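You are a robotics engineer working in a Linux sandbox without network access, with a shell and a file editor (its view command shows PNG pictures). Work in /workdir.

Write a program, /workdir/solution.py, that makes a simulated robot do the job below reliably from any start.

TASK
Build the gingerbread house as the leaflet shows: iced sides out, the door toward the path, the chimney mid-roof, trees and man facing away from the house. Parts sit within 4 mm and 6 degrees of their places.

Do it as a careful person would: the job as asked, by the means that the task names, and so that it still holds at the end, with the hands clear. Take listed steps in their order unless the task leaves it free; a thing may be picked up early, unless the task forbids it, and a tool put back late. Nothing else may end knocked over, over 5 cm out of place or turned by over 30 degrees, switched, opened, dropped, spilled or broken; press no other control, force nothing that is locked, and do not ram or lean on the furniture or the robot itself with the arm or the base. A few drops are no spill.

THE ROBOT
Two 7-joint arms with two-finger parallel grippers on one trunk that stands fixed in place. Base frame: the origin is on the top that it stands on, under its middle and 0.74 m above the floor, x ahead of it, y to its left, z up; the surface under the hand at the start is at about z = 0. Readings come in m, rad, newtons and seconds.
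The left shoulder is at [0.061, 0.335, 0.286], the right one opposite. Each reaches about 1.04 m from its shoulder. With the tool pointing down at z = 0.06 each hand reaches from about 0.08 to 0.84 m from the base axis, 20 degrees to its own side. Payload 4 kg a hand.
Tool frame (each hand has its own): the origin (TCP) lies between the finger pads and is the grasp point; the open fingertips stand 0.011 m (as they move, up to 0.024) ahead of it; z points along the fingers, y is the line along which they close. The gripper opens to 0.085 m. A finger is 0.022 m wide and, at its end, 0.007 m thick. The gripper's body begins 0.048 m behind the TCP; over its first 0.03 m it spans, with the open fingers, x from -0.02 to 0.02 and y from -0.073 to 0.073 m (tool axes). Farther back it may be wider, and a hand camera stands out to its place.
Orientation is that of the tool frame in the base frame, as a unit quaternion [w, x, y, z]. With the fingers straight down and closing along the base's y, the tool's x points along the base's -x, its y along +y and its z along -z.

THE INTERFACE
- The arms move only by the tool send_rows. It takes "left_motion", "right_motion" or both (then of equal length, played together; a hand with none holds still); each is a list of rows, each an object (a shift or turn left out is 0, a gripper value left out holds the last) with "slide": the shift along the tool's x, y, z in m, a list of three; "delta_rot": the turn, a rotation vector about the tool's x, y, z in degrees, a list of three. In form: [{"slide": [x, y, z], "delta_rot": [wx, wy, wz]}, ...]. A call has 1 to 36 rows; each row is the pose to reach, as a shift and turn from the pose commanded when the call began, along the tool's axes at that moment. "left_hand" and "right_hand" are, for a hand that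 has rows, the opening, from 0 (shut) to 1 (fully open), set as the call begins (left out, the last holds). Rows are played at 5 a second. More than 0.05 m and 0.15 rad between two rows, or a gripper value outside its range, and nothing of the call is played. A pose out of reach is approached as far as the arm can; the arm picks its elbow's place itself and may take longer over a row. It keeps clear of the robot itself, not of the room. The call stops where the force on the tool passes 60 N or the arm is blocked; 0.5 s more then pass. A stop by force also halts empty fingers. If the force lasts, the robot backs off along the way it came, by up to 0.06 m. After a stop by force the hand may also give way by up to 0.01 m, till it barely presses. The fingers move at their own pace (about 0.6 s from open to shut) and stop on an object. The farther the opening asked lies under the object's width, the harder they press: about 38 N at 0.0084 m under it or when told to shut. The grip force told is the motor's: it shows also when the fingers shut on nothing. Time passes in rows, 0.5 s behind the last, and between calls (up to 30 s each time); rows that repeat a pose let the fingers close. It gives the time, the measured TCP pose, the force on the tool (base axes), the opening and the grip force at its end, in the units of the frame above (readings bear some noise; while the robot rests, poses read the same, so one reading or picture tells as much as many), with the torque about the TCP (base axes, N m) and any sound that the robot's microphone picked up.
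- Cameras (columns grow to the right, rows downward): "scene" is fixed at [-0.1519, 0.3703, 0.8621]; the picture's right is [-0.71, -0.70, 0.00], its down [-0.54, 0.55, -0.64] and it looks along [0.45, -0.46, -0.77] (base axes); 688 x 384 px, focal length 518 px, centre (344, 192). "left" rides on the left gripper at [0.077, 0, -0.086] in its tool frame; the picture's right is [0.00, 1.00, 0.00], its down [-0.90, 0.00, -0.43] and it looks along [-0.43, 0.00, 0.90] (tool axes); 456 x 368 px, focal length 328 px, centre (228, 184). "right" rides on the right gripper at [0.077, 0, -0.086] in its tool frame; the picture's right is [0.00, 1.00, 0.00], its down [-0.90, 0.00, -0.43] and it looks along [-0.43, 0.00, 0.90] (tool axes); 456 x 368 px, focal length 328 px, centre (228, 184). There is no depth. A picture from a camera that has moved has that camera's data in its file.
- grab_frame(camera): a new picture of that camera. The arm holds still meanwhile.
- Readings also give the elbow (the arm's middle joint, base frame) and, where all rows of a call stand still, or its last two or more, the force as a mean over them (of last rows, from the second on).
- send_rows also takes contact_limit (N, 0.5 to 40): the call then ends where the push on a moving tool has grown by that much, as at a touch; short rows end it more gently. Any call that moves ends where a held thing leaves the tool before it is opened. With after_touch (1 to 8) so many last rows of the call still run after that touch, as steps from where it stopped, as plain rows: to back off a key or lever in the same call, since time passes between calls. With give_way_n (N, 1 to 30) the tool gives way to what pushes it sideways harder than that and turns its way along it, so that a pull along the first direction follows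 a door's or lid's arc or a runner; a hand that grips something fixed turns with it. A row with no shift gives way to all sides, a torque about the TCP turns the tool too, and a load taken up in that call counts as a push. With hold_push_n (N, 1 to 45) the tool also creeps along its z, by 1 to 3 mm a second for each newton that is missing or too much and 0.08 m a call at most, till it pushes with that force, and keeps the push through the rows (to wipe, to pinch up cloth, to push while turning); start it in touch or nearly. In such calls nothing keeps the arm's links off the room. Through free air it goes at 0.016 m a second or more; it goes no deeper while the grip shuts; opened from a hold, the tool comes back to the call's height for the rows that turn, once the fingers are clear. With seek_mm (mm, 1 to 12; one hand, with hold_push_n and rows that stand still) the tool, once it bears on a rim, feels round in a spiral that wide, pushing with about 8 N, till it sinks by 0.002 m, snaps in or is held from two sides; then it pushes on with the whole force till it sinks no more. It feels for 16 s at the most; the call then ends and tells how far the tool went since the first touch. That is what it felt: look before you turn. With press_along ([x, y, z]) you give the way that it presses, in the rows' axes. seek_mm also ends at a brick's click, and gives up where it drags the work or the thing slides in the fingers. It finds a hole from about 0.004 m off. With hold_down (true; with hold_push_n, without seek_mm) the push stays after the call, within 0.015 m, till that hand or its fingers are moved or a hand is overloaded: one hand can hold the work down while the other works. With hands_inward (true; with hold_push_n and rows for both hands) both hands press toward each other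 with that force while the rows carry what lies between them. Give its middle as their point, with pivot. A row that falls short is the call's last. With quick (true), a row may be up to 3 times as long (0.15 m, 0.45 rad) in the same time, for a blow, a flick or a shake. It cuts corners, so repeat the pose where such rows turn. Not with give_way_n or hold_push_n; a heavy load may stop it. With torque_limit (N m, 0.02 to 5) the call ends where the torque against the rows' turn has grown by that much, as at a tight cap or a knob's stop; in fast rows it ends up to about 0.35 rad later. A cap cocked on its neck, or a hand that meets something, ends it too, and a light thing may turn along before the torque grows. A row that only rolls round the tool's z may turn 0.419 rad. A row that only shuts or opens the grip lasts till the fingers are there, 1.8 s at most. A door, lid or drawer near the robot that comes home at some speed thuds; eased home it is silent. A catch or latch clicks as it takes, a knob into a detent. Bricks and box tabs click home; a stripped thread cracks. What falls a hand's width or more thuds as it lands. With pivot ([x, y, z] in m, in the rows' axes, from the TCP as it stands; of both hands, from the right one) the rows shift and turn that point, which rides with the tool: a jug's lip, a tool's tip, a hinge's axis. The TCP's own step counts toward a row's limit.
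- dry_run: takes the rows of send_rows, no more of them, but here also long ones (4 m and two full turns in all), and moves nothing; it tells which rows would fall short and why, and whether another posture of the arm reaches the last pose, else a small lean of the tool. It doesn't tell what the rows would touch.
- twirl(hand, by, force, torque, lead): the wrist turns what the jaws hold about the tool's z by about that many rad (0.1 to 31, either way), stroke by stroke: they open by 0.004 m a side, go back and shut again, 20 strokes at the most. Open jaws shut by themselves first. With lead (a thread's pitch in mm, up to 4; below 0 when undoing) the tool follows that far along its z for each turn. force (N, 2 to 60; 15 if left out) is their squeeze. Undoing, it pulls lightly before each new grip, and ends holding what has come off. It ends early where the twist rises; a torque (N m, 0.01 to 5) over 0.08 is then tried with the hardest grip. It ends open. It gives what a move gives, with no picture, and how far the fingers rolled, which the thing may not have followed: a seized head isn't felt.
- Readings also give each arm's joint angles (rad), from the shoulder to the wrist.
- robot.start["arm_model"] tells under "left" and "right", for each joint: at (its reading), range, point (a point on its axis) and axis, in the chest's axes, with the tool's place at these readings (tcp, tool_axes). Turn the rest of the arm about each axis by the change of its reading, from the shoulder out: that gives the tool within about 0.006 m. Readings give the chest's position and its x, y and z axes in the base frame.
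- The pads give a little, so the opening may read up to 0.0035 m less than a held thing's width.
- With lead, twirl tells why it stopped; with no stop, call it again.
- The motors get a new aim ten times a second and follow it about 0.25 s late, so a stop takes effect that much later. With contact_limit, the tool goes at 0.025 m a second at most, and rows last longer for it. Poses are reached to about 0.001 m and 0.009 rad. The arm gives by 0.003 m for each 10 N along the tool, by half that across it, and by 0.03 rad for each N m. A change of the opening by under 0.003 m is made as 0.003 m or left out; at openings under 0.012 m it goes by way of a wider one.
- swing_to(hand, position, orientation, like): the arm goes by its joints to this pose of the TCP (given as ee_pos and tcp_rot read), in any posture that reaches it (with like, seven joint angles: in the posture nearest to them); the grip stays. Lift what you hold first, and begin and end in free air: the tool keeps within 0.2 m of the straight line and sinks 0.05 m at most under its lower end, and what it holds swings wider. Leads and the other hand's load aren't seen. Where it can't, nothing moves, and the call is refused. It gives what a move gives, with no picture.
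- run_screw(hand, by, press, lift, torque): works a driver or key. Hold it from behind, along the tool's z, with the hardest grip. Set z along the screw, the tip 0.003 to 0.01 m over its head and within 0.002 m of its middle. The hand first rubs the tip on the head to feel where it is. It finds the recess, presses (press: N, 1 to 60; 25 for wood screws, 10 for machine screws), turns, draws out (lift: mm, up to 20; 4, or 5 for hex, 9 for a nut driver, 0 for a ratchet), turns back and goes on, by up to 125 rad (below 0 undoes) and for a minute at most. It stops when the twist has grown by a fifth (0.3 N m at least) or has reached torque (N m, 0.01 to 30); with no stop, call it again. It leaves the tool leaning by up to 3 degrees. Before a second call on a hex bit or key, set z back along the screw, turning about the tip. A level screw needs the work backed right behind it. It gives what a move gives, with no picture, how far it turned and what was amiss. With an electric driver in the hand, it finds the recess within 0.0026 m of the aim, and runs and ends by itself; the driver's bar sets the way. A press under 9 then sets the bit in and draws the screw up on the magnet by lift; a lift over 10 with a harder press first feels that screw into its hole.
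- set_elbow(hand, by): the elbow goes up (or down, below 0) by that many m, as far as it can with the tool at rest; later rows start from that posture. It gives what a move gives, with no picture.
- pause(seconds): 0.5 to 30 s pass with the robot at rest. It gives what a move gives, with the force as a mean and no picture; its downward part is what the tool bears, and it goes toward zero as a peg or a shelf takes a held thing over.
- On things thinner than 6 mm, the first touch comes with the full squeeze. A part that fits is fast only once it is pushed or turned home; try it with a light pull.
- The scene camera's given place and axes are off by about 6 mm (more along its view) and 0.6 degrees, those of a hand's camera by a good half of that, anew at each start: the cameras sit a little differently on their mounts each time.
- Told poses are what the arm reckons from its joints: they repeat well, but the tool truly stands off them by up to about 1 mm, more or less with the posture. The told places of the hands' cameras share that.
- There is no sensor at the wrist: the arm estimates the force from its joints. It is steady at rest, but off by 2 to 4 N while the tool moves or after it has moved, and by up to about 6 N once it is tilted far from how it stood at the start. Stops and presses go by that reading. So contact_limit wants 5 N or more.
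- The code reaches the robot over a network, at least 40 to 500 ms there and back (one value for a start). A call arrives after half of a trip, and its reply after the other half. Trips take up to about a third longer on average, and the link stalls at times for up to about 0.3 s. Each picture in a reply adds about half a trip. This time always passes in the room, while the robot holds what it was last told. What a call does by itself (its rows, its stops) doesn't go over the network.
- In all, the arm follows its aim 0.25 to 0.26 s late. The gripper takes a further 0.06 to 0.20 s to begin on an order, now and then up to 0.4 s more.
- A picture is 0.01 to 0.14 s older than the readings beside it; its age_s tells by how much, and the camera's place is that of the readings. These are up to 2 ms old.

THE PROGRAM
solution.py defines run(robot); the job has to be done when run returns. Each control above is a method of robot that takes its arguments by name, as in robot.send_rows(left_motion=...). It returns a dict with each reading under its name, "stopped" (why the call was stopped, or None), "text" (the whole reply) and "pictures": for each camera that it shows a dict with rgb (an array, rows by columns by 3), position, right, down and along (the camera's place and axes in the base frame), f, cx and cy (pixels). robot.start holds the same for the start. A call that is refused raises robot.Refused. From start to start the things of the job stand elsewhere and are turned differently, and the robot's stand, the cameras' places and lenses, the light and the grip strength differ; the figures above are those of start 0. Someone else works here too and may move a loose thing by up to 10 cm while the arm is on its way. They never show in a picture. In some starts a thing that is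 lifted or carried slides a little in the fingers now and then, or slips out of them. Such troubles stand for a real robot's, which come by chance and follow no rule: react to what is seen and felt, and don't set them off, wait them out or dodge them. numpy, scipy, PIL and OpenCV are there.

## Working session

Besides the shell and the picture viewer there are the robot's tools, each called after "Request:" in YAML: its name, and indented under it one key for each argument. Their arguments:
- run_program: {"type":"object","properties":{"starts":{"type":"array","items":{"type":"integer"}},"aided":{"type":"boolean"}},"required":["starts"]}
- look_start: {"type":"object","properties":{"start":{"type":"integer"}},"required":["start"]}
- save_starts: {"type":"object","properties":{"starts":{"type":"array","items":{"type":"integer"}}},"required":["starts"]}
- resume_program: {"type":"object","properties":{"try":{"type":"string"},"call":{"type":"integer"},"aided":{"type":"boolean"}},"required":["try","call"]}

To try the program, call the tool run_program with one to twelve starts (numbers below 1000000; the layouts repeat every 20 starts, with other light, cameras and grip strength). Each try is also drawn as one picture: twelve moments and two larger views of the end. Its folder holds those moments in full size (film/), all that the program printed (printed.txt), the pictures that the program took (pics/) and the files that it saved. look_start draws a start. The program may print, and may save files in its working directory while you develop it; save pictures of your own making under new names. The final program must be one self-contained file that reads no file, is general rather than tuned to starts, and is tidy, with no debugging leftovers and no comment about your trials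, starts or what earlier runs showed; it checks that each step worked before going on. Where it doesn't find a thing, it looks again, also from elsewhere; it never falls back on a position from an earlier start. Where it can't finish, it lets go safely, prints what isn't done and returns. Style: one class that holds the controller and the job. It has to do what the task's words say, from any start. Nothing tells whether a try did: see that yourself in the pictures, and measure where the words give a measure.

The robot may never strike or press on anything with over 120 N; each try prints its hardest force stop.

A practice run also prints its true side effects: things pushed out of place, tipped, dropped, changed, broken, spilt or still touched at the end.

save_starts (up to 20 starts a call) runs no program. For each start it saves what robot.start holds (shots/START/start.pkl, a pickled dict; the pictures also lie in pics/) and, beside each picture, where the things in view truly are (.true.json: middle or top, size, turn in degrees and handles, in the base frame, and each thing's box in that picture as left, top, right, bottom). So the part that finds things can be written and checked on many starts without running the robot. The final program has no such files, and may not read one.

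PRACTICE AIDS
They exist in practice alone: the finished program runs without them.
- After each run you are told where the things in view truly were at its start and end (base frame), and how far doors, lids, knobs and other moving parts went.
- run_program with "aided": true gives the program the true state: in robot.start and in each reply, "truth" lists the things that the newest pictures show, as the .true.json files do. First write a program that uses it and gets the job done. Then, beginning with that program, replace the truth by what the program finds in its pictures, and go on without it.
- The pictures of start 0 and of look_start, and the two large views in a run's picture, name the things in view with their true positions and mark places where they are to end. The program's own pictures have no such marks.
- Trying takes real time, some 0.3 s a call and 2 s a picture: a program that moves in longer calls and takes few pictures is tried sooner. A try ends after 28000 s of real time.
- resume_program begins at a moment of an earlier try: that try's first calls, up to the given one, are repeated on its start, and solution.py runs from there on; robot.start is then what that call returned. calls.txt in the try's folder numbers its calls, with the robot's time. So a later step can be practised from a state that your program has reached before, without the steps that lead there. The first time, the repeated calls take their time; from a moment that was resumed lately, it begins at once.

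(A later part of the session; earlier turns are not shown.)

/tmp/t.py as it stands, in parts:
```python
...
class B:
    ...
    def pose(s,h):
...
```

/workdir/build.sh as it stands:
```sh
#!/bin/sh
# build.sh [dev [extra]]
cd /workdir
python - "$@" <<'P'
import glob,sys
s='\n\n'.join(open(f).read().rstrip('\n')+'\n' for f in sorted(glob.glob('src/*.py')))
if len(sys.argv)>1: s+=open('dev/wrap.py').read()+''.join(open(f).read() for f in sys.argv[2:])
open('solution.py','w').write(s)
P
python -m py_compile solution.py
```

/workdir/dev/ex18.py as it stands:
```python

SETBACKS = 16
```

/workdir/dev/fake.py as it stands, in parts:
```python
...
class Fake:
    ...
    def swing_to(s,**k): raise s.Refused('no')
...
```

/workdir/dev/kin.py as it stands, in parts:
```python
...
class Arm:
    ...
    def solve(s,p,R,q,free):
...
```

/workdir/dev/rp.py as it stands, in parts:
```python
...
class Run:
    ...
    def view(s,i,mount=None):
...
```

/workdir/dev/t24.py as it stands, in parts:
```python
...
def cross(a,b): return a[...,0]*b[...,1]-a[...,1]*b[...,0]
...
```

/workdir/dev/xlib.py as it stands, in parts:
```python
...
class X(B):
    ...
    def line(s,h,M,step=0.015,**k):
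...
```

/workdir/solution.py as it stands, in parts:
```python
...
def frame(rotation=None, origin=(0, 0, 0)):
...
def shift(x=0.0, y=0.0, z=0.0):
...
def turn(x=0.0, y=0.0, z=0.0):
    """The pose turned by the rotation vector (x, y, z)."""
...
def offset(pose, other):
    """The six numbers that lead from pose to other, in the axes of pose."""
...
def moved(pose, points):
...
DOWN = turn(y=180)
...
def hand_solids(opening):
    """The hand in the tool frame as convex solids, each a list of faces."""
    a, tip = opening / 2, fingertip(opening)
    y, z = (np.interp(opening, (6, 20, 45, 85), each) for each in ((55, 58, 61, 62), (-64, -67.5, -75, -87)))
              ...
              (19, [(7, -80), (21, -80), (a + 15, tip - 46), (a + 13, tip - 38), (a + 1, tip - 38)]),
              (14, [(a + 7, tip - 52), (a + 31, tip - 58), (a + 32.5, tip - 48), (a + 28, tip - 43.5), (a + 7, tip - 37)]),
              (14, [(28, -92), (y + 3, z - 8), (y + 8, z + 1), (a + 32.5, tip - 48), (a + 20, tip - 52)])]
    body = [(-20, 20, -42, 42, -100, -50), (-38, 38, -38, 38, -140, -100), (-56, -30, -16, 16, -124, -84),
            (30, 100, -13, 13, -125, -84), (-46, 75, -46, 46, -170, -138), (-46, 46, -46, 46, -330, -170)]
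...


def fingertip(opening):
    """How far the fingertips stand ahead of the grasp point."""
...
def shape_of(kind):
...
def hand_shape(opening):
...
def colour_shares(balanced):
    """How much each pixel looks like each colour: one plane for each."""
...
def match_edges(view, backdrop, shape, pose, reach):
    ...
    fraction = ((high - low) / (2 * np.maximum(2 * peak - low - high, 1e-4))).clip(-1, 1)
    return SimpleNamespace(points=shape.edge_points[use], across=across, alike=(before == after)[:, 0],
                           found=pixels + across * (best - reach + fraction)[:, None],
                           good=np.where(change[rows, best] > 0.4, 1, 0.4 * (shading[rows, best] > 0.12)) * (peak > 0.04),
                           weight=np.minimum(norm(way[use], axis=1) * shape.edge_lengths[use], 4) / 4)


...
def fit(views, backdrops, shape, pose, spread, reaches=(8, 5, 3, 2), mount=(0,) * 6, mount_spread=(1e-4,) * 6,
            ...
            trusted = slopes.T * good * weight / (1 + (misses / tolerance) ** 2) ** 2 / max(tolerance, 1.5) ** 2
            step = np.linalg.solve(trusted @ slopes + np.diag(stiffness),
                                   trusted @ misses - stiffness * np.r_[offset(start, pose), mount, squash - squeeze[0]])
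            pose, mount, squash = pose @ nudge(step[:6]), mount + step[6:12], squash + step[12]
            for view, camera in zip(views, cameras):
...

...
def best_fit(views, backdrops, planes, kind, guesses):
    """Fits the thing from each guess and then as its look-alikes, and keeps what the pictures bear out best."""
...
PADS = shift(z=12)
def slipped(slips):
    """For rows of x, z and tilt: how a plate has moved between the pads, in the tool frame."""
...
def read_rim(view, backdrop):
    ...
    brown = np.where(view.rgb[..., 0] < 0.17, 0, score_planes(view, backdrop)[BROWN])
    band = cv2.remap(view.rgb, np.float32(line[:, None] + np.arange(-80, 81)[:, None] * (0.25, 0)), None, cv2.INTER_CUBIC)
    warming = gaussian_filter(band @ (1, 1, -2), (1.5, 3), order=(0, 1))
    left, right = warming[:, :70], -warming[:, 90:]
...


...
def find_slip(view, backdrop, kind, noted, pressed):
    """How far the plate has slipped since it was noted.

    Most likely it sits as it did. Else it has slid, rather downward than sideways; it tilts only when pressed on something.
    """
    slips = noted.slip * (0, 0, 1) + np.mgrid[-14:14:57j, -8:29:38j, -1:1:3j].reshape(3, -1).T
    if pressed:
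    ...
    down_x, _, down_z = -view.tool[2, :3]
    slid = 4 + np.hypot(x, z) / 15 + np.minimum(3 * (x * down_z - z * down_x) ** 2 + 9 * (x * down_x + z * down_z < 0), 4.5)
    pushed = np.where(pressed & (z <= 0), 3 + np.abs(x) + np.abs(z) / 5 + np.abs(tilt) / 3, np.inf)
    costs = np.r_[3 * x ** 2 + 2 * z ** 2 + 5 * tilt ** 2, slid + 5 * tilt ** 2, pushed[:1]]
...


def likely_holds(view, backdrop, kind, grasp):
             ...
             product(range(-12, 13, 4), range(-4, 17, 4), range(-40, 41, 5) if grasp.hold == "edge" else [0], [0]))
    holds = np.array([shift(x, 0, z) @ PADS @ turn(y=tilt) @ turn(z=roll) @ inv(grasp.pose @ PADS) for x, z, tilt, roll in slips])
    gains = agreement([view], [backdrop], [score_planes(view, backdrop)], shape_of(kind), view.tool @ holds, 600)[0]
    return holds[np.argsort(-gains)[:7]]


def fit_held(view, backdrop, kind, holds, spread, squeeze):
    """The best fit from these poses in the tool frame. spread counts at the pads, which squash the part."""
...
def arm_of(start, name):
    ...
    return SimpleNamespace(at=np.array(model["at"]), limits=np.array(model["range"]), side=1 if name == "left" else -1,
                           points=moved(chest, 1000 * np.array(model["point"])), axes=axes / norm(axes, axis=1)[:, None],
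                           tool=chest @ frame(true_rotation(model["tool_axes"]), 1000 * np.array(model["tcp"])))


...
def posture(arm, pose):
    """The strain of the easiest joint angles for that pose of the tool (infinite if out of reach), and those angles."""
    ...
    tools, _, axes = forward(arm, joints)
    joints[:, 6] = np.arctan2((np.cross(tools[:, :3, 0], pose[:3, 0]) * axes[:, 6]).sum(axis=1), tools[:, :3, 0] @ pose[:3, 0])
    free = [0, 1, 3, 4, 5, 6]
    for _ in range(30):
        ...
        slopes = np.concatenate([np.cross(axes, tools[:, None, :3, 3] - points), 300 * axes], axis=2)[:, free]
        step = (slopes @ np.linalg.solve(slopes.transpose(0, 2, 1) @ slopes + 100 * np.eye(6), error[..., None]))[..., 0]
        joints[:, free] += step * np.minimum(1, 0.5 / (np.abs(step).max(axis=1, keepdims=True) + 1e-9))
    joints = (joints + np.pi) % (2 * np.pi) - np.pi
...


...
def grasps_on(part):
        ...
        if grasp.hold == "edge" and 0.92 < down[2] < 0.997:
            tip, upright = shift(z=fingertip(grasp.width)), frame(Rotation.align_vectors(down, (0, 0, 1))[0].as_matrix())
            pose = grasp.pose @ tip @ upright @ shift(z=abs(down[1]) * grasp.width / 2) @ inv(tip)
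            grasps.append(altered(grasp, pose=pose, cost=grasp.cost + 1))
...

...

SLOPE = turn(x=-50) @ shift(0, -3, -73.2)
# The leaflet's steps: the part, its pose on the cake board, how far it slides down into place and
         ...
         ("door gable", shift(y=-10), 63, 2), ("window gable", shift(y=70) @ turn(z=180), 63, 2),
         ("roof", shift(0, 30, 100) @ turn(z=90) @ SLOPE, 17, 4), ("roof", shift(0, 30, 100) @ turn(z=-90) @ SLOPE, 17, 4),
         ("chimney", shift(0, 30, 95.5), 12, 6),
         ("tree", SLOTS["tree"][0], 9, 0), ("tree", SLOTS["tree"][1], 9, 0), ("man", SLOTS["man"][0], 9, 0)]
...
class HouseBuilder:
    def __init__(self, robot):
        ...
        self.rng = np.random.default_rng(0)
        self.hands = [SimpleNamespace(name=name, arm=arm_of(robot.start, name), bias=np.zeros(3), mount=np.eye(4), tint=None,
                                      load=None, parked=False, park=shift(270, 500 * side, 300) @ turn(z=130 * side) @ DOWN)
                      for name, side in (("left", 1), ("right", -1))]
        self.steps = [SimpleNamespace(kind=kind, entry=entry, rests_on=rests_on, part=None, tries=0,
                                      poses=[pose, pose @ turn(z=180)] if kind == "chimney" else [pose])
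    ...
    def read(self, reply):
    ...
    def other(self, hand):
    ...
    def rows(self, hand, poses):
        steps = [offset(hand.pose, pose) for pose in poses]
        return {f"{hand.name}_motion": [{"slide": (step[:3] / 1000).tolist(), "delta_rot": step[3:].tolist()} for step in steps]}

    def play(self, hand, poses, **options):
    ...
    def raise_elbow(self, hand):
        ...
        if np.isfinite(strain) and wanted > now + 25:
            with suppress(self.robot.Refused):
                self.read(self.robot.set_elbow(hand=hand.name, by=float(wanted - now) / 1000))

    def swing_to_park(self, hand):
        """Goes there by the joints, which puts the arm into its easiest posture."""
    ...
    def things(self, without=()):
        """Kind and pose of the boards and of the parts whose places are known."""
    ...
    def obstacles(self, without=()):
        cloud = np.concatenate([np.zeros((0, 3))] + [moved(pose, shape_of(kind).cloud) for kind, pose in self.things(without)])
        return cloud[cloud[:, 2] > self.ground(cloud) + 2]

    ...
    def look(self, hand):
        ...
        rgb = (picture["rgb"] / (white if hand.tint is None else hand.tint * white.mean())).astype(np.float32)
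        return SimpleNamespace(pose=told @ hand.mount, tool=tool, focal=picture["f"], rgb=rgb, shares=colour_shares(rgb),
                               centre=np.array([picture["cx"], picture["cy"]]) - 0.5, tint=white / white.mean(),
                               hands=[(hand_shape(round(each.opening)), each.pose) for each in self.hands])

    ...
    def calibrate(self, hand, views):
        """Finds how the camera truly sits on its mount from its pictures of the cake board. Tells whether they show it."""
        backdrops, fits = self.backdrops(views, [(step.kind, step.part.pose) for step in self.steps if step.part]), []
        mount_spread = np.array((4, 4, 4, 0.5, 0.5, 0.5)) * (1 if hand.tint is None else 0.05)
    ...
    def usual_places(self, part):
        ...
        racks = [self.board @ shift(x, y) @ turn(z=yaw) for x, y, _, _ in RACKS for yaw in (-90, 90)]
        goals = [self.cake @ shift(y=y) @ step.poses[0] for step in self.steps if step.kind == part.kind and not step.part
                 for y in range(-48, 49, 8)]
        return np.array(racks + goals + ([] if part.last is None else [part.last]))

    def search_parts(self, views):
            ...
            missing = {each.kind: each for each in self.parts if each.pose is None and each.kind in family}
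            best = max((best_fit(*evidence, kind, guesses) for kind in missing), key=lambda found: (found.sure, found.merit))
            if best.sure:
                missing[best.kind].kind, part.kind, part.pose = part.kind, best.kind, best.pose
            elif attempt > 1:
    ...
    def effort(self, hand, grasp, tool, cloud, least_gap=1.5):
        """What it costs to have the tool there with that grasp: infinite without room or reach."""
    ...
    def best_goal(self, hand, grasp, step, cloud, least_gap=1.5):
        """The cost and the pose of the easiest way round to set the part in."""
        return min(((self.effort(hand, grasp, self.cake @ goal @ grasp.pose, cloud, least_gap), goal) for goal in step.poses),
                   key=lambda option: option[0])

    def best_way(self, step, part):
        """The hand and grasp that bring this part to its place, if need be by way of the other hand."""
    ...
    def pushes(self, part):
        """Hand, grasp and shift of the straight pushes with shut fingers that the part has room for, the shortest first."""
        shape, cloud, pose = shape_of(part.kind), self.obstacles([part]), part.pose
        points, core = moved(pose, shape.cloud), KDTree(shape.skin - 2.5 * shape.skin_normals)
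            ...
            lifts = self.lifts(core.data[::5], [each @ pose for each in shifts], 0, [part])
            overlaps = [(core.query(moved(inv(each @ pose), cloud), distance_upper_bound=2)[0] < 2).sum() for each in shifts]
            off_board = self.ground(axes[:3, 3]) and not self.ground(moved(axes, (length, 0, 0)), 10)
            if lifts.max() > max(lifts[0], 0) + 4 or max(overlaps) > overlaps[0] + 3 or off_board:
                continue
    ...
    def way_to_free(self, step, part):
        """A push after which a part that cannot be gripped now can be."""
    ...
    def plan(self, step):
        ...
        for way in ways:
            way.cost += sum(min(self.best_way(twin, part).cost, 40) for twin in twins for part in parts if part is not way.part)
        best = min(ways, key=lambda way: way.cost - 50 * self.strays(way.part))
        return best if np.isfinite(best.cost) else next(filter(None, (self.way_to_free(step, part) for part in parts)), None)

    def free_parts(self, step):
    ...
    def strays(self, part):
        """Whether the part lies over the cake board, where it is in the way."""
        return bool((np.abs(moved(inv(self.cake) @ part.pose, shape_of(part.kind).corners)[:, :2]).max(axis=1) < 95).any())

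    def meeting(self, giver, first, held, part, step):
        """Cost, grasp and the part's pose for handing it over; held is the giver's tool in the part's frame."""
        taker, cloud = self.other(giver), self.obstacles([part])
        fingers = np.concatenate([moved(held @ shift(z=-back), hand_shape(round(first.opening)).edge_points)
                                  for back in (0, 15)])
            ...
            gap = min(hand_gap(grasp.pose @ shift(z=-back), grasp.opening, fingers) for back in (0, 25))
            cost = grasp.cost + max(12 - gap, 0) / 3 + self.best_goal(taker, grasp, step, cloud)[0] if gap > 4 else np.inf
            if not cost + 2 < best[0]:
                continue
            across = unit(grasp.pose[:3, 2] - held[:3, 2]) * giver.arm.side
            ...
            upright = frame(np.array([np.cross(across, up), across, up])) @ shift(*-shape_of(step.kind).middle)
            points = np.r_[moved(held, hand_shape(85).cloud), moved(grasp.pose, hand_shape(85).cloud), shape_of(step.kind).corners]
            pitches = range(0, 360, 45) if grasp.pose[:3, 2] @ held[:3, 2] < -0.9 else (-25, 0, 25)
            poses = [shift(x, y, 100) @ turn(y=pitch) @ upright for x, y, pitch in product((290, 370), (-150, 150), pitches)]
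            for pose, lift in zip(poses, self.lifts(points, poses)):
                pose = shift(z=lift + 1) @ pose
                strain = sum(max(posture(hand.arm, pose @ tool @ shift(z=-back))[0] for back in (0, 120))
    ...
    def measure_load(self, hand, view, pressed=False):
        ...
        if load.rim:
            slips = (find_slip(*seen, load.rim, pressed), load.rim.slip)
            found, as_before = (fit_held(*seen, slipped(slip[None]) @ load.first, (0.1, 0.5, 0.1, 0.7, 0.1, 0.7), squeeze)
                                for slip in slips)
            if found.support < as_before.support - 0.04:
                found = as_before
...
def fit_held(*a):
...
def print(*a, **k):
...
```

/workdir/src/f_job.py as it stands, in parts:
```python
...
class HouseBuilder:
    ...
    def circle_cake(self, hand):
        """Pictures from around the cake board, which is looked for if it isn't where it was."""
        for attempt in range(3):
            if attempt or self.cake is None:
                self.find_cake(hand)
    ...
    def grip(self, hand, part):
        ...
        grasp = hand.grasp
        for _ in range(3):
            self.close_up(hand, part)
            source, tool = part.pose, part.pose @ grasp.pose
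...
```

```bash
cd /workdir && cp -r src /tmp/src_before_tidy && cat > e10.py <<'E'
from dev.ed import *
sub(B,'''              (14, [(a + 7, tip - 52), (a + 31, tip - 58), (a + 32.5, tip - 48), (a + 28, tip - 43.5), (a + 7, tip - 37)]),
''','''              (14, [(a + 7, tip - 52), (a + 31, tip - 58), (a + 32.5, tip - 48), (a + 28, tip - 43.5),
                    (a + 7, tip - 37)]),
''')
sub(D,'''    return SimpleNamespace(points=shape.edge_points[use], across=across, alike=(before == after)[:, 0],
                           found=pixels + across * (best - reach + fraction)[:, None],
                           good=np.where(change[rows, best] > 0.4, 1, 0.4 * (shading[rows, best] > 0.12)) * (peak > 0.04),
''','''    good = np.where(change[rows, best] > 0.4, 1, 0.4 * (shading[rows, best] > 0.12)) * (peak > 0.04)
    return SimpleNamespace(points=shape.edge_points[use], across=across, alike=(before == after)[:, 0], good=good,
                           found=pixels + across * (best - reach + fraction)[:, None],
''')
sub(D,'''            step = np.linalg.solve(trusted @ slopes + np.diag(stiffness),
                                   trusted @ misses - stiffness * np.r_[offset(start, pose), mount, squash - squeeze[0]])
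''','''            strayed = np.r_[offset(start, pose), mount, squash - squeeze[0]]
            step = np.linalg.solve(trusted @ slopes + np.diag(stiffness), trusted @ misses - stiffness * strayed)
''')
sub(D,'''    band = cv2.remap(view.rgb, np.float32(line[:, None] + np.arange(-80, 81)[:, None] * (0.25, 0)), None, cv2.INTER_CUBIC)
''','''    sideways = np.arange(-80, 81)[:, None] * (0.25, 0)
    band = cv2.remap(view.rgb, np.float32(line[:, None] + sideways), None, cv2.INTER_CUBIC)
''')
sub(D,'''    Most likely it sits as it did. Else it has slid, rather downward than sideways; it tilts only when pressed on something.
''','''    Most likely it sits as it did. Else it has slid, rather downward than sideways; it tilts only when
    pressed on something.
''')
sub(D,'''    slid = 4 + np.hypot(x, z) / 15 + np.minimum(3 * (x * down_z - z * down_x) ** 2 + 9 * (x * down_x + z * down_z < 0), 4.5)
''','''    sideways, downward = x * down_z - z * down_x, x * down_x + z * down_z
    slid = 4 + np.hypot(x, z) / 15 + np.minimum(3 * sideways ** 2 + 9 * (downward < 0), 4.5)
''')
sub(D,'''    holds = np.array([shift(x, 0, z) @ PADS @ turn(y=tilt) @ turn(z=roll) @ inv(grasp.pose @ PADS) for x, z, tilt, roll in slips])
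''','''    holds = np.array([shift(x, 0, z) @ PADS @ turn(y=tilt) @ turn(z=roll) @ inv(grasp.pose @ PADS)
                      for x, z, tilt, roll in slips])
''')
sub(E,'''                           points=moved(chest, 1000 * np.array(model["point"])), axes=axes / norm(axes, axis=1)[:, None],
''','''                           points=moved(chest, 1000 * np.array(model["point"])),
                           axes=axes / norm(axes, axis=1)[:, None],
''')
sub(E,'''    joints[:, 6] = np.arctan2((np.cross(tools[:, :3, 0], pose[:3, 0]) * axes[:, 6]).sum(axis=1), tools[:, :3, 0] @ pose[:3, 0])
''','''    now, wanted = tools[:, :3, 0], pose[:3, 0]
    joints[:, 6] = np.arctan2((np.cross(now, wanted) * axes[:, 6]).sum(axis=1), now @ wanted)
''')
sub(E,'''        step = (slopes @ np.linalg.solve(slopes.transpose(0, 2, 1) @ slopes + 100 * np.eye(6), error[..., None]))[..., 0]
''','''        damped = slopes.transpose(0, 2, 1) @ slopes + 100 * np.eye(6)
        step = (slopes @ np.linalg.solve(damped, error[..., None]))[..., 0]
''')
sub(E,'''            tip, upright = shift(z=fingertip(grasp.width)), frame(Rotation.align_vectors(down, (0, 0, 1))[0].as_matrix())
''','''            tip = shift(z=fingertip(grasp.width))
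            upright = frame(Rotation.align_vectors(down, (0, 0, 1))[0].as_matrix())
''')
sub(F,'''         ("roof", shift(0, 30, 100) @ turn(z=90) @ SLOPE, 17, 4), ("roof", shift(0, 30, 100) @ turn(z=-90) @ SLOPE, 17, 4),
''','''         ("roof", RIDGE @ turn(z=90) @ SLOPE, 17, 4), ("roof", RIDGE @ turn(z=-90) @ SLOPE, 17, 4),
''')
sub(F,'''SLOPE = turn(x=-50)''','''RIDGE = shift(0, 30, 100)
SLOPE = turn(x=-50)''')
sub(F,'''        self.hands = [SimpleNamespace(name=name, arm=arm_of(robot.start, name), bias=np.zeros(3), mount=np.eye(4), tint=None,
                                      load=None, parked=False, park=shift(270, 500 * side, 300) @ turn(z=130 * side) @ DOWN)
''','''        self.hands = [SimpleNamespace(name=name, arm=arm_of(robot.start, name), bias=np.zeros(3), mount=np.eye(4),
                                      tint=None, load=None, parked=False,
                                      park=shift(270, 500 * side, 300) @ turn(z=130 * side) @ DOWN)
''')
sub(F,'''        return {f"{hand.name}_motion": [{"slide": (step[:3] / 1000).tolist(), "delta_rot": step[3:].tolist()} for step in steps]}
''','''        rows = [{"slide": (step[:3] / 1000).tolist(), "delta_rot": step[3:].tolist()} for step in steps]
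        return {f"{hand.name}_motion": rows}
''')
sub(F,'''        with suppress(self.robot.Refused):
            self.read(self.robot.swing_to(hand=hand.name, position=(hand.park[:3, 3] / 1000).tolist(),
                                          orientation=orientation.tolist(), like=posture(hand.arm, hand.park)[1].tolist()))
''','''        joints = posture(hand.arm, hand.park)[1]
        with suppress(self.robot.Refused):
            self.read(self.robot.swing_to(hand=hand.name, position=(hand.park[:3, 3] / 1000).tolist(),
                                          orientation=orientation.tolist(), like=joints.tolist()))
''')
sub(F,'''        cloud = np.concatenate([np.zeros((0, 3))] + [moved(pose, shape_of(kind).cloud) for kind, pose in self.things(without)])
''','''        clouds = [moved(pose, shape_of(kind).cloud) for kind, pose in self.things(without)]
        cloud = np.concatenate([np.zeros((0, 3)), *clouds])
''')
sub(F,'''        return SimpleNamespace(pose=told @ hand.mount, tool=tool, focal=picture["f"], rgb=rgb, shares=colour_shares(rgb),
                               centre=np.array([picture["cx"], picture["cy"]]) - 0.5, tint=white / white.mean(),
''','''        return SimpleNamespace(pose=told @ hand.mount, tool=tool, rgb=rgb, shares=colour_shares(rgb),
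                               focal=picture["f"], centre=np.array([picture["cx"], picture["cy"]]) - 0.5,
                               tint=white / white.mean(),
''')
sub(F,'''        """Finds how the camera truly sits on its mount from its pictures of the cake board. Tells whether they show it."""
''','''        """Finds how the camera truly sits on its mount, from pictures of the cake board. Tells whether it could."""
''')
sub(F,'''        goals = [self.cake @ shift(y=y) @ step.poses[0] for step in self.steps if step.kind == part.kind and not step.part
                 for y in range(-48, 49, 8)]
''','''        goals = [self.cake @ shift(y=y) @ step.poses[0] for step, y in product(self.steps, range(-48, 49, 8))
                 if step.kind == part.kind and not step.part]
''')
sub(F,'''            best = max((best_fit(*evidence, kind, guesses) for kind in missing), key=lambda found: (found.sure, found.merit))
''','''            best = max((best_fit(*evidence, kind, guesses) for kind in missing),
                       key=lambda found: (found.sure, found.merit))
''')
sub(F,'''        return min(((self.effort(hand, grasp, self.cake @ goal @ grasp.pose, cloud, least_gap), goal) for goal in step.poses),
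                   key=lambda option: option[0])
''','''        costs = [self.effort(hand, grasp, self.cake @ goal @ grasp.pose, cloud, least_gap) for goal in step.poses]
        return min(costs), step.poses[np.argmin(costs)]
''')
sub(F,'''        """Hand, grasp and shift of the straight pushes with shut fingers that the part has room for, the shortest first."""
''','''        """Hand, grasp and shift of each straight push with shut fingers that there is room for, the shortest first."""
''')
sub(F,'''            overlaps = [(core.query(moved(inv(each @ pose), cloud), distance_upper_bound=2)[0] < 2).sum() for each in shifts]
''','''            overlaps = [(core.query(moved(inv(each @ pose), cloud), distance_upper_bound=2)[0] < 2).sum()
                        for each in shifts]
''')
sub(F,'''            way.cost += sum(min(self.best_way(twin, part).cost, 40) for twin in twins for part in parts if part is not way.part)
        best = min(ways, key=lambda way: way.cost - 50 * self.strays(way.part))
        return best if np.isfinite(best.cost) else next(filter(None, (self.way_to_free(step, part) for part in parts)), None)
''','''            way.cost += sum(min(self.best_way(twin, part).cost, 40) for twin, part in product(twins, parts)
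                            if part is not way.part)
        best = min(ways, key=lambda way: way.cost - 50 * self.strays(way.part))
        if np.isfinite(best.cost):
            return best
        return next(filter(None, (self.way_to_free(step, part) for part in parts)), None)
''')
sub(F,'''        return bool((np.abs(moved(inv(self.cake) @ part.pose, shape_of(part.kind).corners)[:, :2]).max(axis=1) < 95).any())
''','''        corners = moved(inv(self.cake) @ part.pose, shape_of(part.kind).corners)
        return bool((np.abs(corners[:, :2]).max(axis=1) < 95).any())
''')
sub(F,'''            cost = grasp.cost + max(12 - gap, 0) / 3 + self.best_goal(taker, grasp, step, cloud)[0] if gap > 4 else np.inf
            if not cost + 2 < best[0]:
''','''            if gap <= 4:
                continue
            cost = grasp.cost + max(12 - gap, 0) / 3 + self.best_goal(taker, grasp, step, cloud)[0]
            if cost + 2 >= best[0]:
''')
sub(F,'''            points = np.r_[moved(held, hand_shape(85).cloud), moved(grasp.pose, hand_shape(85).cloud), shape_of(step.kind).corners]
''','''            points = np.r_[moved(held, open_hand), moved(grasp.pose, open_hand), shape_of(step.kind).corners]
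''')
sub(F,'''        taker, cloud = self.other(giver), self.obstacles([part])
''','''        taker, cloud, open_hand = self.other(giver), self.obstacles([part]), hand_shape(85).cloud
''')
sub(F,'''            poses = [shift(x, y, 100) @ turn(y=pitch) @ upright for x, y, pitch in product((290, 370), (-150, 150), pitches)]
''','''            poses = [shift(x, y, 100) @ turn(y=pitch) @ upright
                     for x, y, pitch in product((290, 370), (-150, 150), pitches)]
''')
sub(F,'''            slips = (find_slip(*seen, load.rim, pressed), load.rim.slip)
            found, as_before = (fit_held(*seen, slipped(slip[None]) @ load.first, (0.1, 0.5, 0.1, 0.7, 0.1, 0.7), squeeze)
                                for slip in slips)
''','''            slips, spread = (find_slip(*seen, load.rim, pressed), load.rim.slip), (0.1, 0.5, 0.1, 0.7, 0.1, 0.7)
            found, as_before = (fit_held(*seen, slipped(slip[None]) @ load.first, spread, squeeze) for slip in slips)
''')
E
./py e10.py && awk 'length>120{print FILENAME":"FNR": "$0}' src/*.py; ./build.sh && python - <<'E'
import ast,re
src=open('/workdir/solution.py').read(); t=ast.parse(src)
names=[n.id for n in ast.walk(t) if isinstance(n,ast.Name) and isinstance(n.ctx,ast.Load)]+[n.attr for n in ast.walk(t) if isinstance(n,ast.Attribute)]
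for n in ast.walk(t):
    if isinstance(n,(ast.FunctionDef,ast.ClassDef)) and n.name not in names: print('unused def',n.name)
    if isinstance(n,(ast.Import,ast.ImportFrom)):
        for a in n.names:
            if (a.asname or a.name) not in names: print('unused import',a.name)
for f in ast.walk(t):
    if isinstance(f,ast.FunctionDef):
        st={n.id for n in ast.walk(f) if isinstance(n,ast.Name) and isinstance(n.ctx,ast.Store)}|{a.arg for a in f.args.args}
        ld={n.id for n in ast.walk(f) if isinstance(n,ast.Name) and isinstance(n.ctx,ast.Load)}
        if st-ld-{'_'}: print(f.name,st-ld-{'_'})
for n in t.body:
    if isinstance(n,ast.Assign):
        for m in ast.walk(n.targets[0]):
            if isinstance(m,ast.Name) and m.id not in names: print('unused const',m.id)
E
./build.sh dev dev/ex18.py && timeout 900 python dev/fake.py 2>&1 | tail -8
```

```text
unused def run
unused def __init__
rows {'self'}
bulk {'self'}
backdrops {'self'}
survey {'attempt'}
dropped {'self'}
The gingerbread house is built.
```

```bash
cd /workdir && cat > e11.py <<'E'
from dev.ed import *
sub(F,'''        for attempt in range(3):
            if self.board is None:''','''        for _ in range(3):
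            if self.board is None:''')
E
./py e11.py && ./build.sh dev dev/ex18.py
```

```text
(no output)
```

Request:
run_program:
  starts: [220,221,222,223,224,225,226,227,228,229]

```text
start 220: the program ran to its end; ended at 668 s after 303 calls; force stops 0; side effects: none; picture: runs/032_start220/film.png
truly, at the start (base frame, m): cake board middle [0.309, 0.02, 0.022], turned -91.0 degrees; gingerbread wall middle [0.224, 0.212, 0.044], turned -91.0 degrees; gingerbread wall middle [0.284, 0.21, 0.044], turned -91.0 degrees; gingerbread door gable middle [0.349, 0.214, 0.062], turned -91.0 degrees; gingerbread window gable middle [0.419, 0.212, 0.062], turned -91.0 degrees; gingerbread roof middle [0.309, -0.17, 0.023], turned -91.0 degrees; gingerbread roof middle [0.409, -0.173, 0.023], turned -91.0 degrees; gingerbread chimney middle [0.343, -0.302, 0.033], turned -28.0 degrees; gingerbread tree middle [0.231, -0.123, 0.045], turned -91.0 degrees; gingerbread man middle [0.23, -0.19, 0.042], turned -91.0 degrees; gingerbread tree middle [0.228, -0.258, 0.045], turned -91.0 degrees; leaflet middle [0.598, -0.169, 0.133], turned -88.0 degrees; yellow t-shirt middle [0.624, 0.186, 0.035], its own corners (two of the hem, then the upper outer ends) [[0.648, 0.126, 0.001], [0.601, 0.177, 0.001], [0.635, 0.292, 0.001], [0.663, 0.211, 0.001]], the middle of its top edge [0.645, 0.202, 0.077], 17% lying open; parts board middle [0.314, 0.02, 0.011], turned -91.0 degrees
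truly, at the end (base frame, m): cake board middle [0.309, 0.02, 0.022], turned -91.0 degrees; gingerbread wall middle [0.34, 0.057, 0.054], turned 179.0 degrees; gingerbread wall middle [0.339, -0.019, 0.054], turned -1.0 degrees; gingerbread door gable middle [0.3, 0.021, 0.072], turned -91.0 degrees; gingerbread window gable middle [0.38, 0.019, 0.072], turned 89.0 degrees; gingerbread roof middle [0.341, 0.055, 0.107], turned 179.0 degrees; gingerbread roof middle [0.339, -0.016, 0.107], turned -1.0 degrees; gingerbread chimney middle [0.34, 0.02, 0.138], turned 89.0 degrees; gingerbread tree middle [0.259, 0.092, 0.055], turned -92.0 degrees; gingerbread man middle [0.227, -0.009, 0.052], turned -91.0 degrees; gingerbread tree middle [0.256, -0.051, 0.055], turned -91.0 degrees
The gingerbread house is built.

start 221: the program ran to its end; ended at 774 s after 354 calls; force stops 0; side effects: none; picture: runs/032_start221/film.png
truly, at the start (base frame, m): cake board middle [0.299, 0.028, 0.022], turned -93.0 degrees; gingerbread wall middle [0.22, 0.223, 0.044], turned -93.0 degrees; gingerbread wall middle [0.28, 0.219, 0.044], turned -93.0 degrees; gingerbread door gable middle [0.345, 0.22, 0.062], turned -93.0 degrees; gingerbread window gable middle [0.415, 0.216, 0.062], turned -93.0 degrees; gingerbread roof middle [0.282, -0.151, 0.023], turned 107.0 degrees; gingerbread roof middle [0.392, -0.168, 0.023], turned -93.0 degrees; gingerbread chimney middle [0.398, -0.294, 0.033], turned 57.0 degrees; gingerbread tree middle [0.216, -0.112, 0.045], turned -93.0 degrees; gingerbread man middle [0.212, -0.179, 0.042], turned -93.0 degrees; gingerbread tree middle [0.208, -0.247, 0.045], turned -93.0 degrees; leaflet middle [0.602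, -0.139, 0.133], turned -92.0 degrees; yellow t-shirt middle [0.624, 0.186, 0.035], its own corners (two of the hem, then the upper outer ends) [[0.648, 0.126, 0.001], [0.601, 0.177, 0.001], [0.635, 0.292, 0.001], [0.663, 0.21, 0.001]], the middle of its top edge [0.645, 0.202, 0.077], 17% lying open; parts board middle [0.304, 0.028, 0.011], turned -93.0 degrees
truly, at the end (base frame, m): cake board middle [0.299, 0.028, 0.022], turned -93.0 degrees; gingerbread wall middle [0.332, 0.064, 0.054], turned 176.0 degrees; gingerbread wall middle [0.327, -0.011, 0.054], turned -3.0 degrees; gingerbread door gable middle [0.29, 0.029, 0.072], turned -94.0 degrees; gingerbread window gable middle [0.369, 0.024, 0.072], turned 87.0 degrees; gingerbread roof middle [0.331, 0.062, 0.107], turned 176.0 degrees; gingerbread roof middle [0.327, -0.009, 0.107], turned -4.0 degrees; gingerbread chimney middle [0.329, 0.027, 0.138], turned 86.0 degrees; gingerbread tree middle [0.252, 0.103, 0.055], turned -93.0 degrees; gingerbread man middle [0.216, 0.003, 0.052], turned -94.0 degrees; gingerbread tree middle [0.243, -0.041, 0.055], turned -93.0 degrees
Looking again: the right hand got no hold on the roof.
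The gingerbread house is built.

start 222: the program ran to its end; ended at 623 s after 304 calls; force stops 0; side effects: none; picture: runs/032_start222/film.png
truly, at the start (base frame, m): cake board middle [0.335, 0.015, 0.022], turned 178.0 degrees; gingerbread wall middle [0.233, 0.214, 0.044], turned -91.0 degrees; gingerbread wall middle [0.293, 0.213, 0.044], turned -91.0 degrees; gingerbread door gable middle [0.358, 0.218, 0.062], turned -91.0 degrees; gingerbread window gable middle [0.428, 0.217, 0.062], turned -91.0 degrees; gingerbread roof middle [0.323, -0.167, 0.023], turned -91.0 degrees; gingerbread roof middle [0.423, -0.168, 0.023], turned -91.0 degrees; gingerbread chimney middle [0.286, -0.302, 0.033], turned 169.0 degrees; gingerbread tree middle [0.245, -0.121, 0.045], turned -91.0 degrees; gingerbread man middle [0.244, -0.188, 0.042], turned -91.0 degrees; gingerbread tree middle [0.243, -0.256, 0.045], turned -91.0 degrees; leaflet middle [0.6, -0.175, 0.133], turned -90.0 degrees; yellow t-shirt middle [0.624, 0.186, 0.035], its own corners (two of the hem, then the upper outer ends) [[0.648, 0.126, 0.001], [0.601, 0.177, 0.001], [0.635, 0.292, 0.001], [0.663, 0.21, 0.001]], the middle of its top edge [0.645, 0.202, 0.077], 17% lying open; parts board middle [0.326, 0.023, 0.011], turned -91.0 degrees
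truly, at the end (base frame, m): cake board middle [0.335, 0.015, 0.022], turned 178.0 degrees; gingerbread wall middle [0.372, -0.017, 0.054], turned 87.0 degrees; gingerbread wall middle [0.297, -0.013, 0.054], turned -92.0 degrees; gingerbread door gable middle [0.336, 0.025, 0.072], turned 177.0 degrees; gingerbread window gable middle [0.332, -0.055, 0.072], turned -3.0 degrees; gingerbread roof middle [0.299, -0.012, 0.107], turned -92.0 degrees; gingerbread roof middle [0.37, -0.016, 0.107], turned 88.0 degrees; gingerbread chimney middle [0.334, -0.015, 0.138], turned 178.0 degrees; gingerbread tree middle [0.409, 0.064, 0.055], turned 178.0 degrees; gingerbread man middle [0.309, 0.098, 0.052], turned 178.0 degrees; gingerbread tree middle [0.266, 0.07, 0.055], turned 178.0 degrees
The gingerbread house is built.

start 223: the program ran to its end; ended at 615 s after 302 calls; force stops 0; side effects: none; picture: runs/032_start223/film.png
truly, at the start (base frame, m): cake board middle [0.326, 0.035, 0.022], turned -91.0 degrees; gingerbread wall middle [0.241, 0.227, 0.044], turned -91.0 degrees; gingerbread wall middle [0.301, 0.225, 0.044], turned -91.0 degrees; gingerbread door gable middle [0.366, 0.229, 0.062], turned -91.0 degrees; gingerbread window gable middle [0.436, 0.227, 0.062], turned -91.0 degrees; gingerbread roof middle [0.325, -0.155, 0.023], turned -91.0 degrees; gingerbread roof middle [0.425, -0.158, 0.023], turned -91.0 degrees; gingerbread chimney middle [0.308, -0.272, 0.033], turned -1.0 degrees; gingerbread tree middle [0.248, -0.108, 0.045], turned -91.0 degrees; gingerbread man middle [0.246, -0.175, 0.042], turned -91.0 degrees; gingerbread tree middle [0.244, -0.243, 0.045], turned -91.0 degrees; leaflet middle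 [0.6, -0.175, 0.133], turned -90.0 degrees; yellow t-shirt middle [0.624, 0.186, 0.035], its own corners (two of the hem, then the upper outer ends) [[0.648, 0.126, 0.001], [0.601, 0.177, 0.001], [0.635, 0.292, 0.001], [0.663, 0.21, 0.001]], the middle of its top edge [0.645, 0.202, 0.077], 17% lying open; parts board middle [0.331, 0.035, 0.011], turned -91.0 degrees
truly, at the end (base frame, m): cake board middle [0.326, 0.035, 0.022], turned -91.0 degrees; gingerbread wall middle [0.358, 0.071, 0.054], turned 179.0 degrees; gingerbread wall middle [0.356, -0.004, 0.054], turned -1.0 degrees; gingerbread door gable middle [0.317, 0.035, 0.072], turned -92.0 degrees; gingerbread window gable middle [0.397, 0.033, 0.072], turned 88.0 degrees; gingerbread roof middle [0.358, 0.069, 0.107], turned 179.0 degrees; gingerbread roof middle [0.355, -0.002, 0.107], turned -1.0 degrees; gingerbread chimney middle [0.357, 0.034, 0.138], turned 89.0 degrees; gingerbread tree middle [0.277, 0.108, 0.055], turned -92.0 degrees; gingerbread man middle [0.243, 0.007, 0.052], turned -92.0 degrees; gingerbread tree middle [0.272, -0.036, 0.055], turned -92.0 degrees
The gingerbread house is built.

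start 224: the program ran to its end; ended at 1530 s after 586 calls; force stops 0; side effects: none; picture: runs/032_start224/film.png
truly, at the start (base frame, m): cake board middle [0.322, 0.021, 0.022], turned -89.0 degrees; gingerbread wall middle [0.23, 0.21, 0.044], turned -89.0 degrees; gingerbread wall middle [0.29, 0.211, 0.044], turned -89.0 degrees; gingerbread door gable middle [0.355, 0.217, 0.062], turned -89.0 degrees; gingerbread window gable middle [0.425, 0.218, 0.062], turned -89.0 degrees; gingerbread roof middle [0.329, -0.169, 0.023], turned -89.0 degrees; gingerbread roof middle [0.429, -0.167, 0.023], turned -89.0 degrees; gingerbread chimney middle [0.282, -0.337, 0.015], turned 90.0 degrees; gingerbread tree middle [0.25, -0.125, 0.045], turned -89.0 degrees; gingerbread man middle [0.251, -0.192, 0.042], turned -89.0 degrees; gingerbread tree middle [0.252, -0.26, 0.045], turned -89.0 degrees; leaflet middle [0.6, -0.175, 0.133], turned -90.0 degrees; yellow t-shirt middle [0.624, 0.186, 0.035], its own corners (two of the hem, then the upper outer ends) [[0.648, 0.126, 0.001], [0.601, 0.177, 0.001], [0.635, 0.292, 0.001], [0.663, 0.211, 0.001]], the middle of its top edge [0.645, 0.202, 0.077], 17% lying open; parts board middle [0.327, 0.021, 0.011], turned -89.0 degrees
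truly, at the end (base frame, m): cake board middle [0.322, 0.021, 0.022], turned -89.0 degrees; gingerbread wall middle [0.352, 0.06, 0.054], turned -179.0 degrees; gingerbread wall middle [0.353, -0.016, 0.054], turned 1.0 degrees; gingerbread door gable middle [0.313, 0.022, 0.072], turned -89.0 degrees; gingerbread window gable middle [0.393, 0.023, 0.072], turned 91.0 degrees; gingerbread roof middle [0.353, 0.058, 0.107], turned -179.0 degrees; gingerbread roof middle [0.353, -0.013, 0.107], turned 1.0 degrees; gingerbread chimney middle [0.488, -0.149, 0.025], turned 1.0 degrees; gingerbread tree middle [0.269, 0.093, 0.055], turned -89.0 degrees; gingerbread man middle [0.241, -0.011, 0.052], turned -89.0 degrees; gingerbread tree middle [0.272, -0.051, 0.055], turned -89.0 degrees
Looking again: the chimney slipped out of the right hand.
Not in place: chimney.

start 225: the program ran to its end; ended at 634 s after 301 calls; force stops 0; side effects: none; picture: runs/032_start225/film.png
truly, at the start (base frame, m): cake board middle [0.326, 0.006, 0.022], turned -91.0 degrees; gingerbread wall middle [0.24, 0.197, 0.044], turned -91.0 degrees; gingerbread wall middle [0.3, 0.196, 0.044], turned -91.0 degrees; gingerbread door gable middle [0.365, 0.2, 0.062], turned -91.0 degrees; gingerbread window gable middle [0.435, 0.198, 0.062], turned -91.0 degrees; gingerbread roof middle [0.326, -0.185, 0.023], turned -91.0 degrees; gingerbread roof middle [0.426, -0.187, 0.023], turned -91.0 degrees; gingerbread chimney middle [0.284, -0.305, 0.033], turned 61.0 degrees; gingerbread tree middle [0.248, -0.138, 0.045], turned -91.0 degrees; gingerbread man middle [0.247, -0.205, 0.042], turned -91.0 degrees; gingerbread tree middle [0.246, -0.273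, 0.045], turned -91.0 degrees; leaflet middle [0.6, -0.175, 0.133], turned -90.0 degrees; yellow t-shirt middle [0.624, 0.186, 0.035], its own corners (two of the hem, then the upper outer ends) [[0.648, 0.126, 0.001], [0.601, 0.177, 0.001], [0.635, 0.292, 0.001], [0.663, 0.21, 0.001]], the middle of its top edge [0.645, 0.202, 0.077], 17% lying open; parts board middle [0.331, 0.005, 0.011], turned -91.0 degrees
truly, at the end (base frame, m): cake board middle [0.326, 0.005, 0.022], turned -91.0 degrees; gingerbread wall middle [0.357, 0.042, 0.054], turned 179.0 degrees; gingerbread wall middle [0.355, -0.033, 0.054], turned -1.0 degrees; gingerbread door gable middle [0.315, 0.005, 0.072], turned -91.0 degrees; gingerbread window gable middle [0.395, 0.003, 0.072], turned 89.0 degrees; gingerbread roof middle [0.357, 0.04, 0.107], turned 179.0 degrees; gingerbread roof middle [0.355, -0.031, 0.107], turned -1.0 degrees; gingerbread chimney middle [0.356, 0.004, 0.138], turned 89.0 degrees; gingerbread tree middle [0.275, 0.078, 0.055], turned -91.0 degrees; gingerbread man middle [0.244, -0.023, 0.052], turned -91.0 degrees; gingerbread tree middle [0.272, -0.066, 0.055], turned -92.0 degrees
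The gingerbread house is built.

start 226: the program ran to its end; ended at 740 s after 366 calls; force stops 0; side effects: none; picture: runs/032_start226/film.png
truly, at the start (base frame, m): cake board middle [0.319, 0.002, 0.022], turned -90.0 degrees; gingerbread wall middle [0.23, 0.192, 0.044], turned -90.0 degrees; gingerbread wall middle [0.29, 0.192, 0.044], turned -90.0 degrees; gingerbread door gable middle [0.355, 0.197, 0.062], turned -90.0 degrees; gingerbread window gable middle [0.425, 0.196, 0.062], turned -90.0 degrees; gingerbread roof middle [0.322, -0.188, 0.023], turned -90.0 degrees; gingerbread roof middle [0.422, -0.189, 0.023], turned -90.0 degrees; gingerbread chimney middle [0.438, -0.299, 0.033], turned 62.0 degrees; gingerbread tree middle [0.243, -0.143, 0.045], turned -90.0 degrees; gingerbread man middle [0.243, -0.21, 0.042], turned -90.0 degrees; gingerbread tree middle [0.242, -0.278, 0.045], turned -90.0 degrees; leaflet middle [0.595, -0.157, 0.133], turned -88.0 degrees; yellow t-shirt middle [0.624, 0.186, 0.035], its own corners (two of the hem, then the upper outer ends) [[0.648, 0.126, 0.001], [0.601, 0.177, 0.001], [0.635, 0.292, 0.001], [0.663, 0.211, 0.001]], the middle of its top edge [0.645, 0.202, 0.077], 17% lying open; parts board middle [0.324, 0.002, 0.011], turned -90.0 degrees
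truly, at the end (base frame, m): cake board middle [0.319, 0.002, 0.022], turned -90.0 degrees; gingerbread wall middle [0.35, 0.04, 0.054], turned 180.0 degrees; gingerbread wall middle [0.35, -0.036, 0.054], turned 0.0 degrees; gingerbread door gable middle [0.31, 0.002, 0.072], turned -90.0 degrees; gingerbread window gable middle [0.39, 0.002, 0.072], turned 90.0 degrees; gingerbread roof middle [0.35, 0.037, 0.107], turned 180.0 degrees; gingerbread roof middle [0.35, -0.034, 0.107], turned 0.0 degrees; gingerbread chimney middle [0.35, 0.002, 0.138], turned 90.0 degrees; gingerbread tree middle [0.268, 0.073, 0.055], turned -90.0 degrees; gingerbread man middle [0.238, -0.027, 0.052], turned -91.0 degrees; gingerbread tree middle [0.267, -0.069, 0.055], turned -91.0 degrees
Looking again: the right hand got no hold on the chimney.
The gingerbread house is built.

start 227: the program ran to its end; ended at 588 s after 296 calls; force stops 0; side effects: none; picture: runs/032_start227/film.png
truly, at the start (base frame, m): cake board middle [0.36, 0.042, 0.022], turned -6.0 degrees; gingerbread wall middle [0.228, 0.221, 0.044], turned -90.0 degrees; gingerbread wall middle [0.288, 0.221, 0.044], turned -90.0 degrees; gingerbread door gable middle [0.353, 0.227, 0.062], turned -90.0 degrees; gingerbread window gable middle [0.423, 0.227, 0.062], turned -90.0 degrees; gingerbread roof middle [0.325, -0.158, 0.023], turned -90.0 degrees; gingerbread roof middle [0.434, -0.184, 0.023], turned -92.0 degrees; gingerbread chimney middle [0.452, -0.29, 0.033], turned -177.0 degrees; gingerbread tree middle [0.245, -0.114, 0.045], turned -90.0 degrees; gingerbread man middle [0.246, -0.181, 0.042], turned -90.0 degrees; gingerbread tree middle [0.246, -0.249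, 0.045], turned -90.0 degrees; leaflet middle [0.6, -0.175, 0.133], turned -90.0 degrees; yellow t-shirt middle [0.624, 0.186, 0.035], its own corners (two of the hem, then the upper outer ends) [[0.648, 0.126, 0.001], [0.601, 0.177, 0.001], [0.635, 0.292, 0.001], [0.663, 0.211, 0.001]], the middle of its top edge [0.645, 0.202, 0.077], 17% lying open; parts board middle [0.324, 0.032, 0.011], turned -90.0 degrees
truly, at the end (base frame, m): cake board middle [0.36, 0.042, 0.022], turned -6.0 degrees; gingerbread wall middle [0.326, 0.076, 0.054], turned -96.0 degrees; gingerbread wall middle [0.401, 0.067, 0.054], turned 84.0 degrees; gingerbread door gable middle [0.359, 0.031, 0.072], turned -6.0 degrees; gingerbread window gable middle [0.368, 0.112, 0.072], turned 174.0 degrees; gingerbread roof middle [0.399, 0.068, 0.107], turned 84.0 degrees; gingerbread roof middle [0.328, 0.076, 0.107], turned -96.0 degrees; gingerbread chimney middle [0.363, 0.072, 0.138], turned 174.0 degrees; gingerbread tree middle [0.283, -0.001, 0.055], turned -7.0 degrees; gingerbread man middle [0.382, -0.043, 0.052], turned -6.0 degrees; gingerbread tree middle [0.426, -0.017, 0.055], turned -6.0 degrees
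The gingerbread house is built.

start 228: the program ran to its end; ended at 574 s after 299 calls; force stops 0; side effects: none; picture: runs/032_start228/film.png
truly, at the start (base frame, m): cake board middle [0.319, 0.044, 0.022], turned -90.0 degrees; gingerbread wall middle [0.289, 0.234, 0.044], turned -90.0 degrees; gingerbread door gable middle [0.354, 0.239, 0.062], turned -90.0 degrees; gingerbread window gable middle [0.424, 0.239, 0.062], turned -90.0 degrees; gingerbread roof middle [0.323, -0.146, 0.023], turned -90.0 degrees; gingerbread roof middle [0.423, -0.146, 0.023], turned -90.0 degrees; gingerbread chimney middle [0.455, -0.242, 0.033], turned 120.0 degrees; gingerbread tree middle [0.244, -0.101, 0.045], turned -90.0 degrees; gingerbread man middle [0.244, -0.168, 0.042], turned -90.0 degrees; gingerbread tree middle [0.244, -0.236, 0.045], turned -90.0 degrees; leaflet middle [0.586, -0.156, 0.133], turned -90.0 degrees; yellow t-shirt middle [0.624, 0.186, 0.035], its own corners (two of the hem, then the upper outer ends) [[0.648, 0.126, 0.001], [0.601, 0.177, 0.001], [0.635, 0.292, 0.001], [0.663, 0.211, 0.001]], the middle of its top edge [0.645, 0.202, 0.077], 17% lying open; parts board middle [0.324, 0.044, 0.011], turned -90.0 degrees
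truly, at the end (base frame, m): cake board middle [0.319, 0.044, 0.022], turned -90.0 degrees; gingerbread wall middle [0.349, 0.006, 0.054], turned 0.0 degrees; gingerbread wall middle [0.349, 0.082, 0.054], turned -180.0 degrees; gingerbread door gable middle [0.31, 0.044, 0.072], turned -90.0 degrees; gingerbread window gable middle [0.389, 0.044, 0.072], turned 90.0 degrees; gingerbread roof middle [0.349, 0.079, 0.107], turned -180.0 degrees; gingerbread roof middle [0.35, 0.008, 0.107], turned 0.0 degrees; gingerbread chimney middle [0.35, 0.044, 0.138], turned 90.0 degrees; gingerbread tree middle [0.267, 0.115, 0.055], turned -90.0 degrees; gingerbread man middle [0.237, 0.013, 0.052], turned -90.0 degrees; gingerbread tree middle [0.267, -0.029, 0.055], turned -90.0 degrees
The gingerbread house is built.

start 229: the program ran to its end; ended at 726 s after 308 calls; force stops 0; side effects: none; picture: runs/032_start229/film.png
truly, at the start (base frame, m): cake board middle [0.319, 0.014, 0.022], turned -89.0 degrees; gingerbread door gable middle [0.352, 0.209, 0.062], turned -89.0 degrees; gingerbread window gable middle [0.422, 0.209, 0.062], turned -89.0 degrees; gingerbread roof middle [0.325, -0.176, 0.023], turned -89.0 degrees; gingerbread roof middle [0.425, -0.175, 0.023], turned -89.0 degrees; gingerbread chimney middle [0.302, -0.269, 0.033], turned 57.0 degrees; gingerbread tree middle [0.245, -0.132, 0.045], turned -89.0 degrees; gingerbread man middle [0.246, -0.199, 0.042], turned -89.0 degrees; gingerbread tree middle [0.247, -0.267, 0.045], turned -89.0 degrees; leaflet middle [0.6, -0.175, 0.133], turned -90.0 degrees; yellow t-shirt middle [0.624, 0.186, 0.035], its own corners (two of the hem, then the upper outer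 ends) [[0.648, 0.126, 0.001], [0.601, 0.177, 0.001], [0.635, 0.292, 0.001], [0.663, 0.211, 0.001]], the middle of its top edge [0.645, 0.202, 0.077], 17% lying open; parts board middle [0.324, 0.014, 0.011], turned -89.0 degrees
truly, at the end (base frame, m): cake board middle [0.319, 0.013, 0.022], turned -89.0 degrees; gingerbread wall middle [0.349, 0.052, 0.054], turned -179.0 degrees; gingerbread wall middle [0.35, -0.024, 0.054], turned 1.0 degrees; gingerbread door gable middle [0.309, 0.014, 0.072], turned -89.0 degrees; gingerbread window gable middle [0.39, 0.015, 0.072], turned 91.0 degrees; gingerbread roof middle [0.349, 0.05, 0.107], turned -179.0 degrees; gingerbread roof middle [0.35, -0.021, 0.107], turned 1.0 degrees; gingerbread chimney middle [0.349, 0.015, 0.138], turned 91.0 degrees; gingerbread tree middle [0.266, 0.085, 0.055], turned -89.0 degrees; gingerbread man middle [0.238, -0.018, 0.052], turned -90.0 degrees; gingerbread tree middle [0.268, -0.059, 0.055], turned -90.0 degrees
The gingerbread house is built.
```

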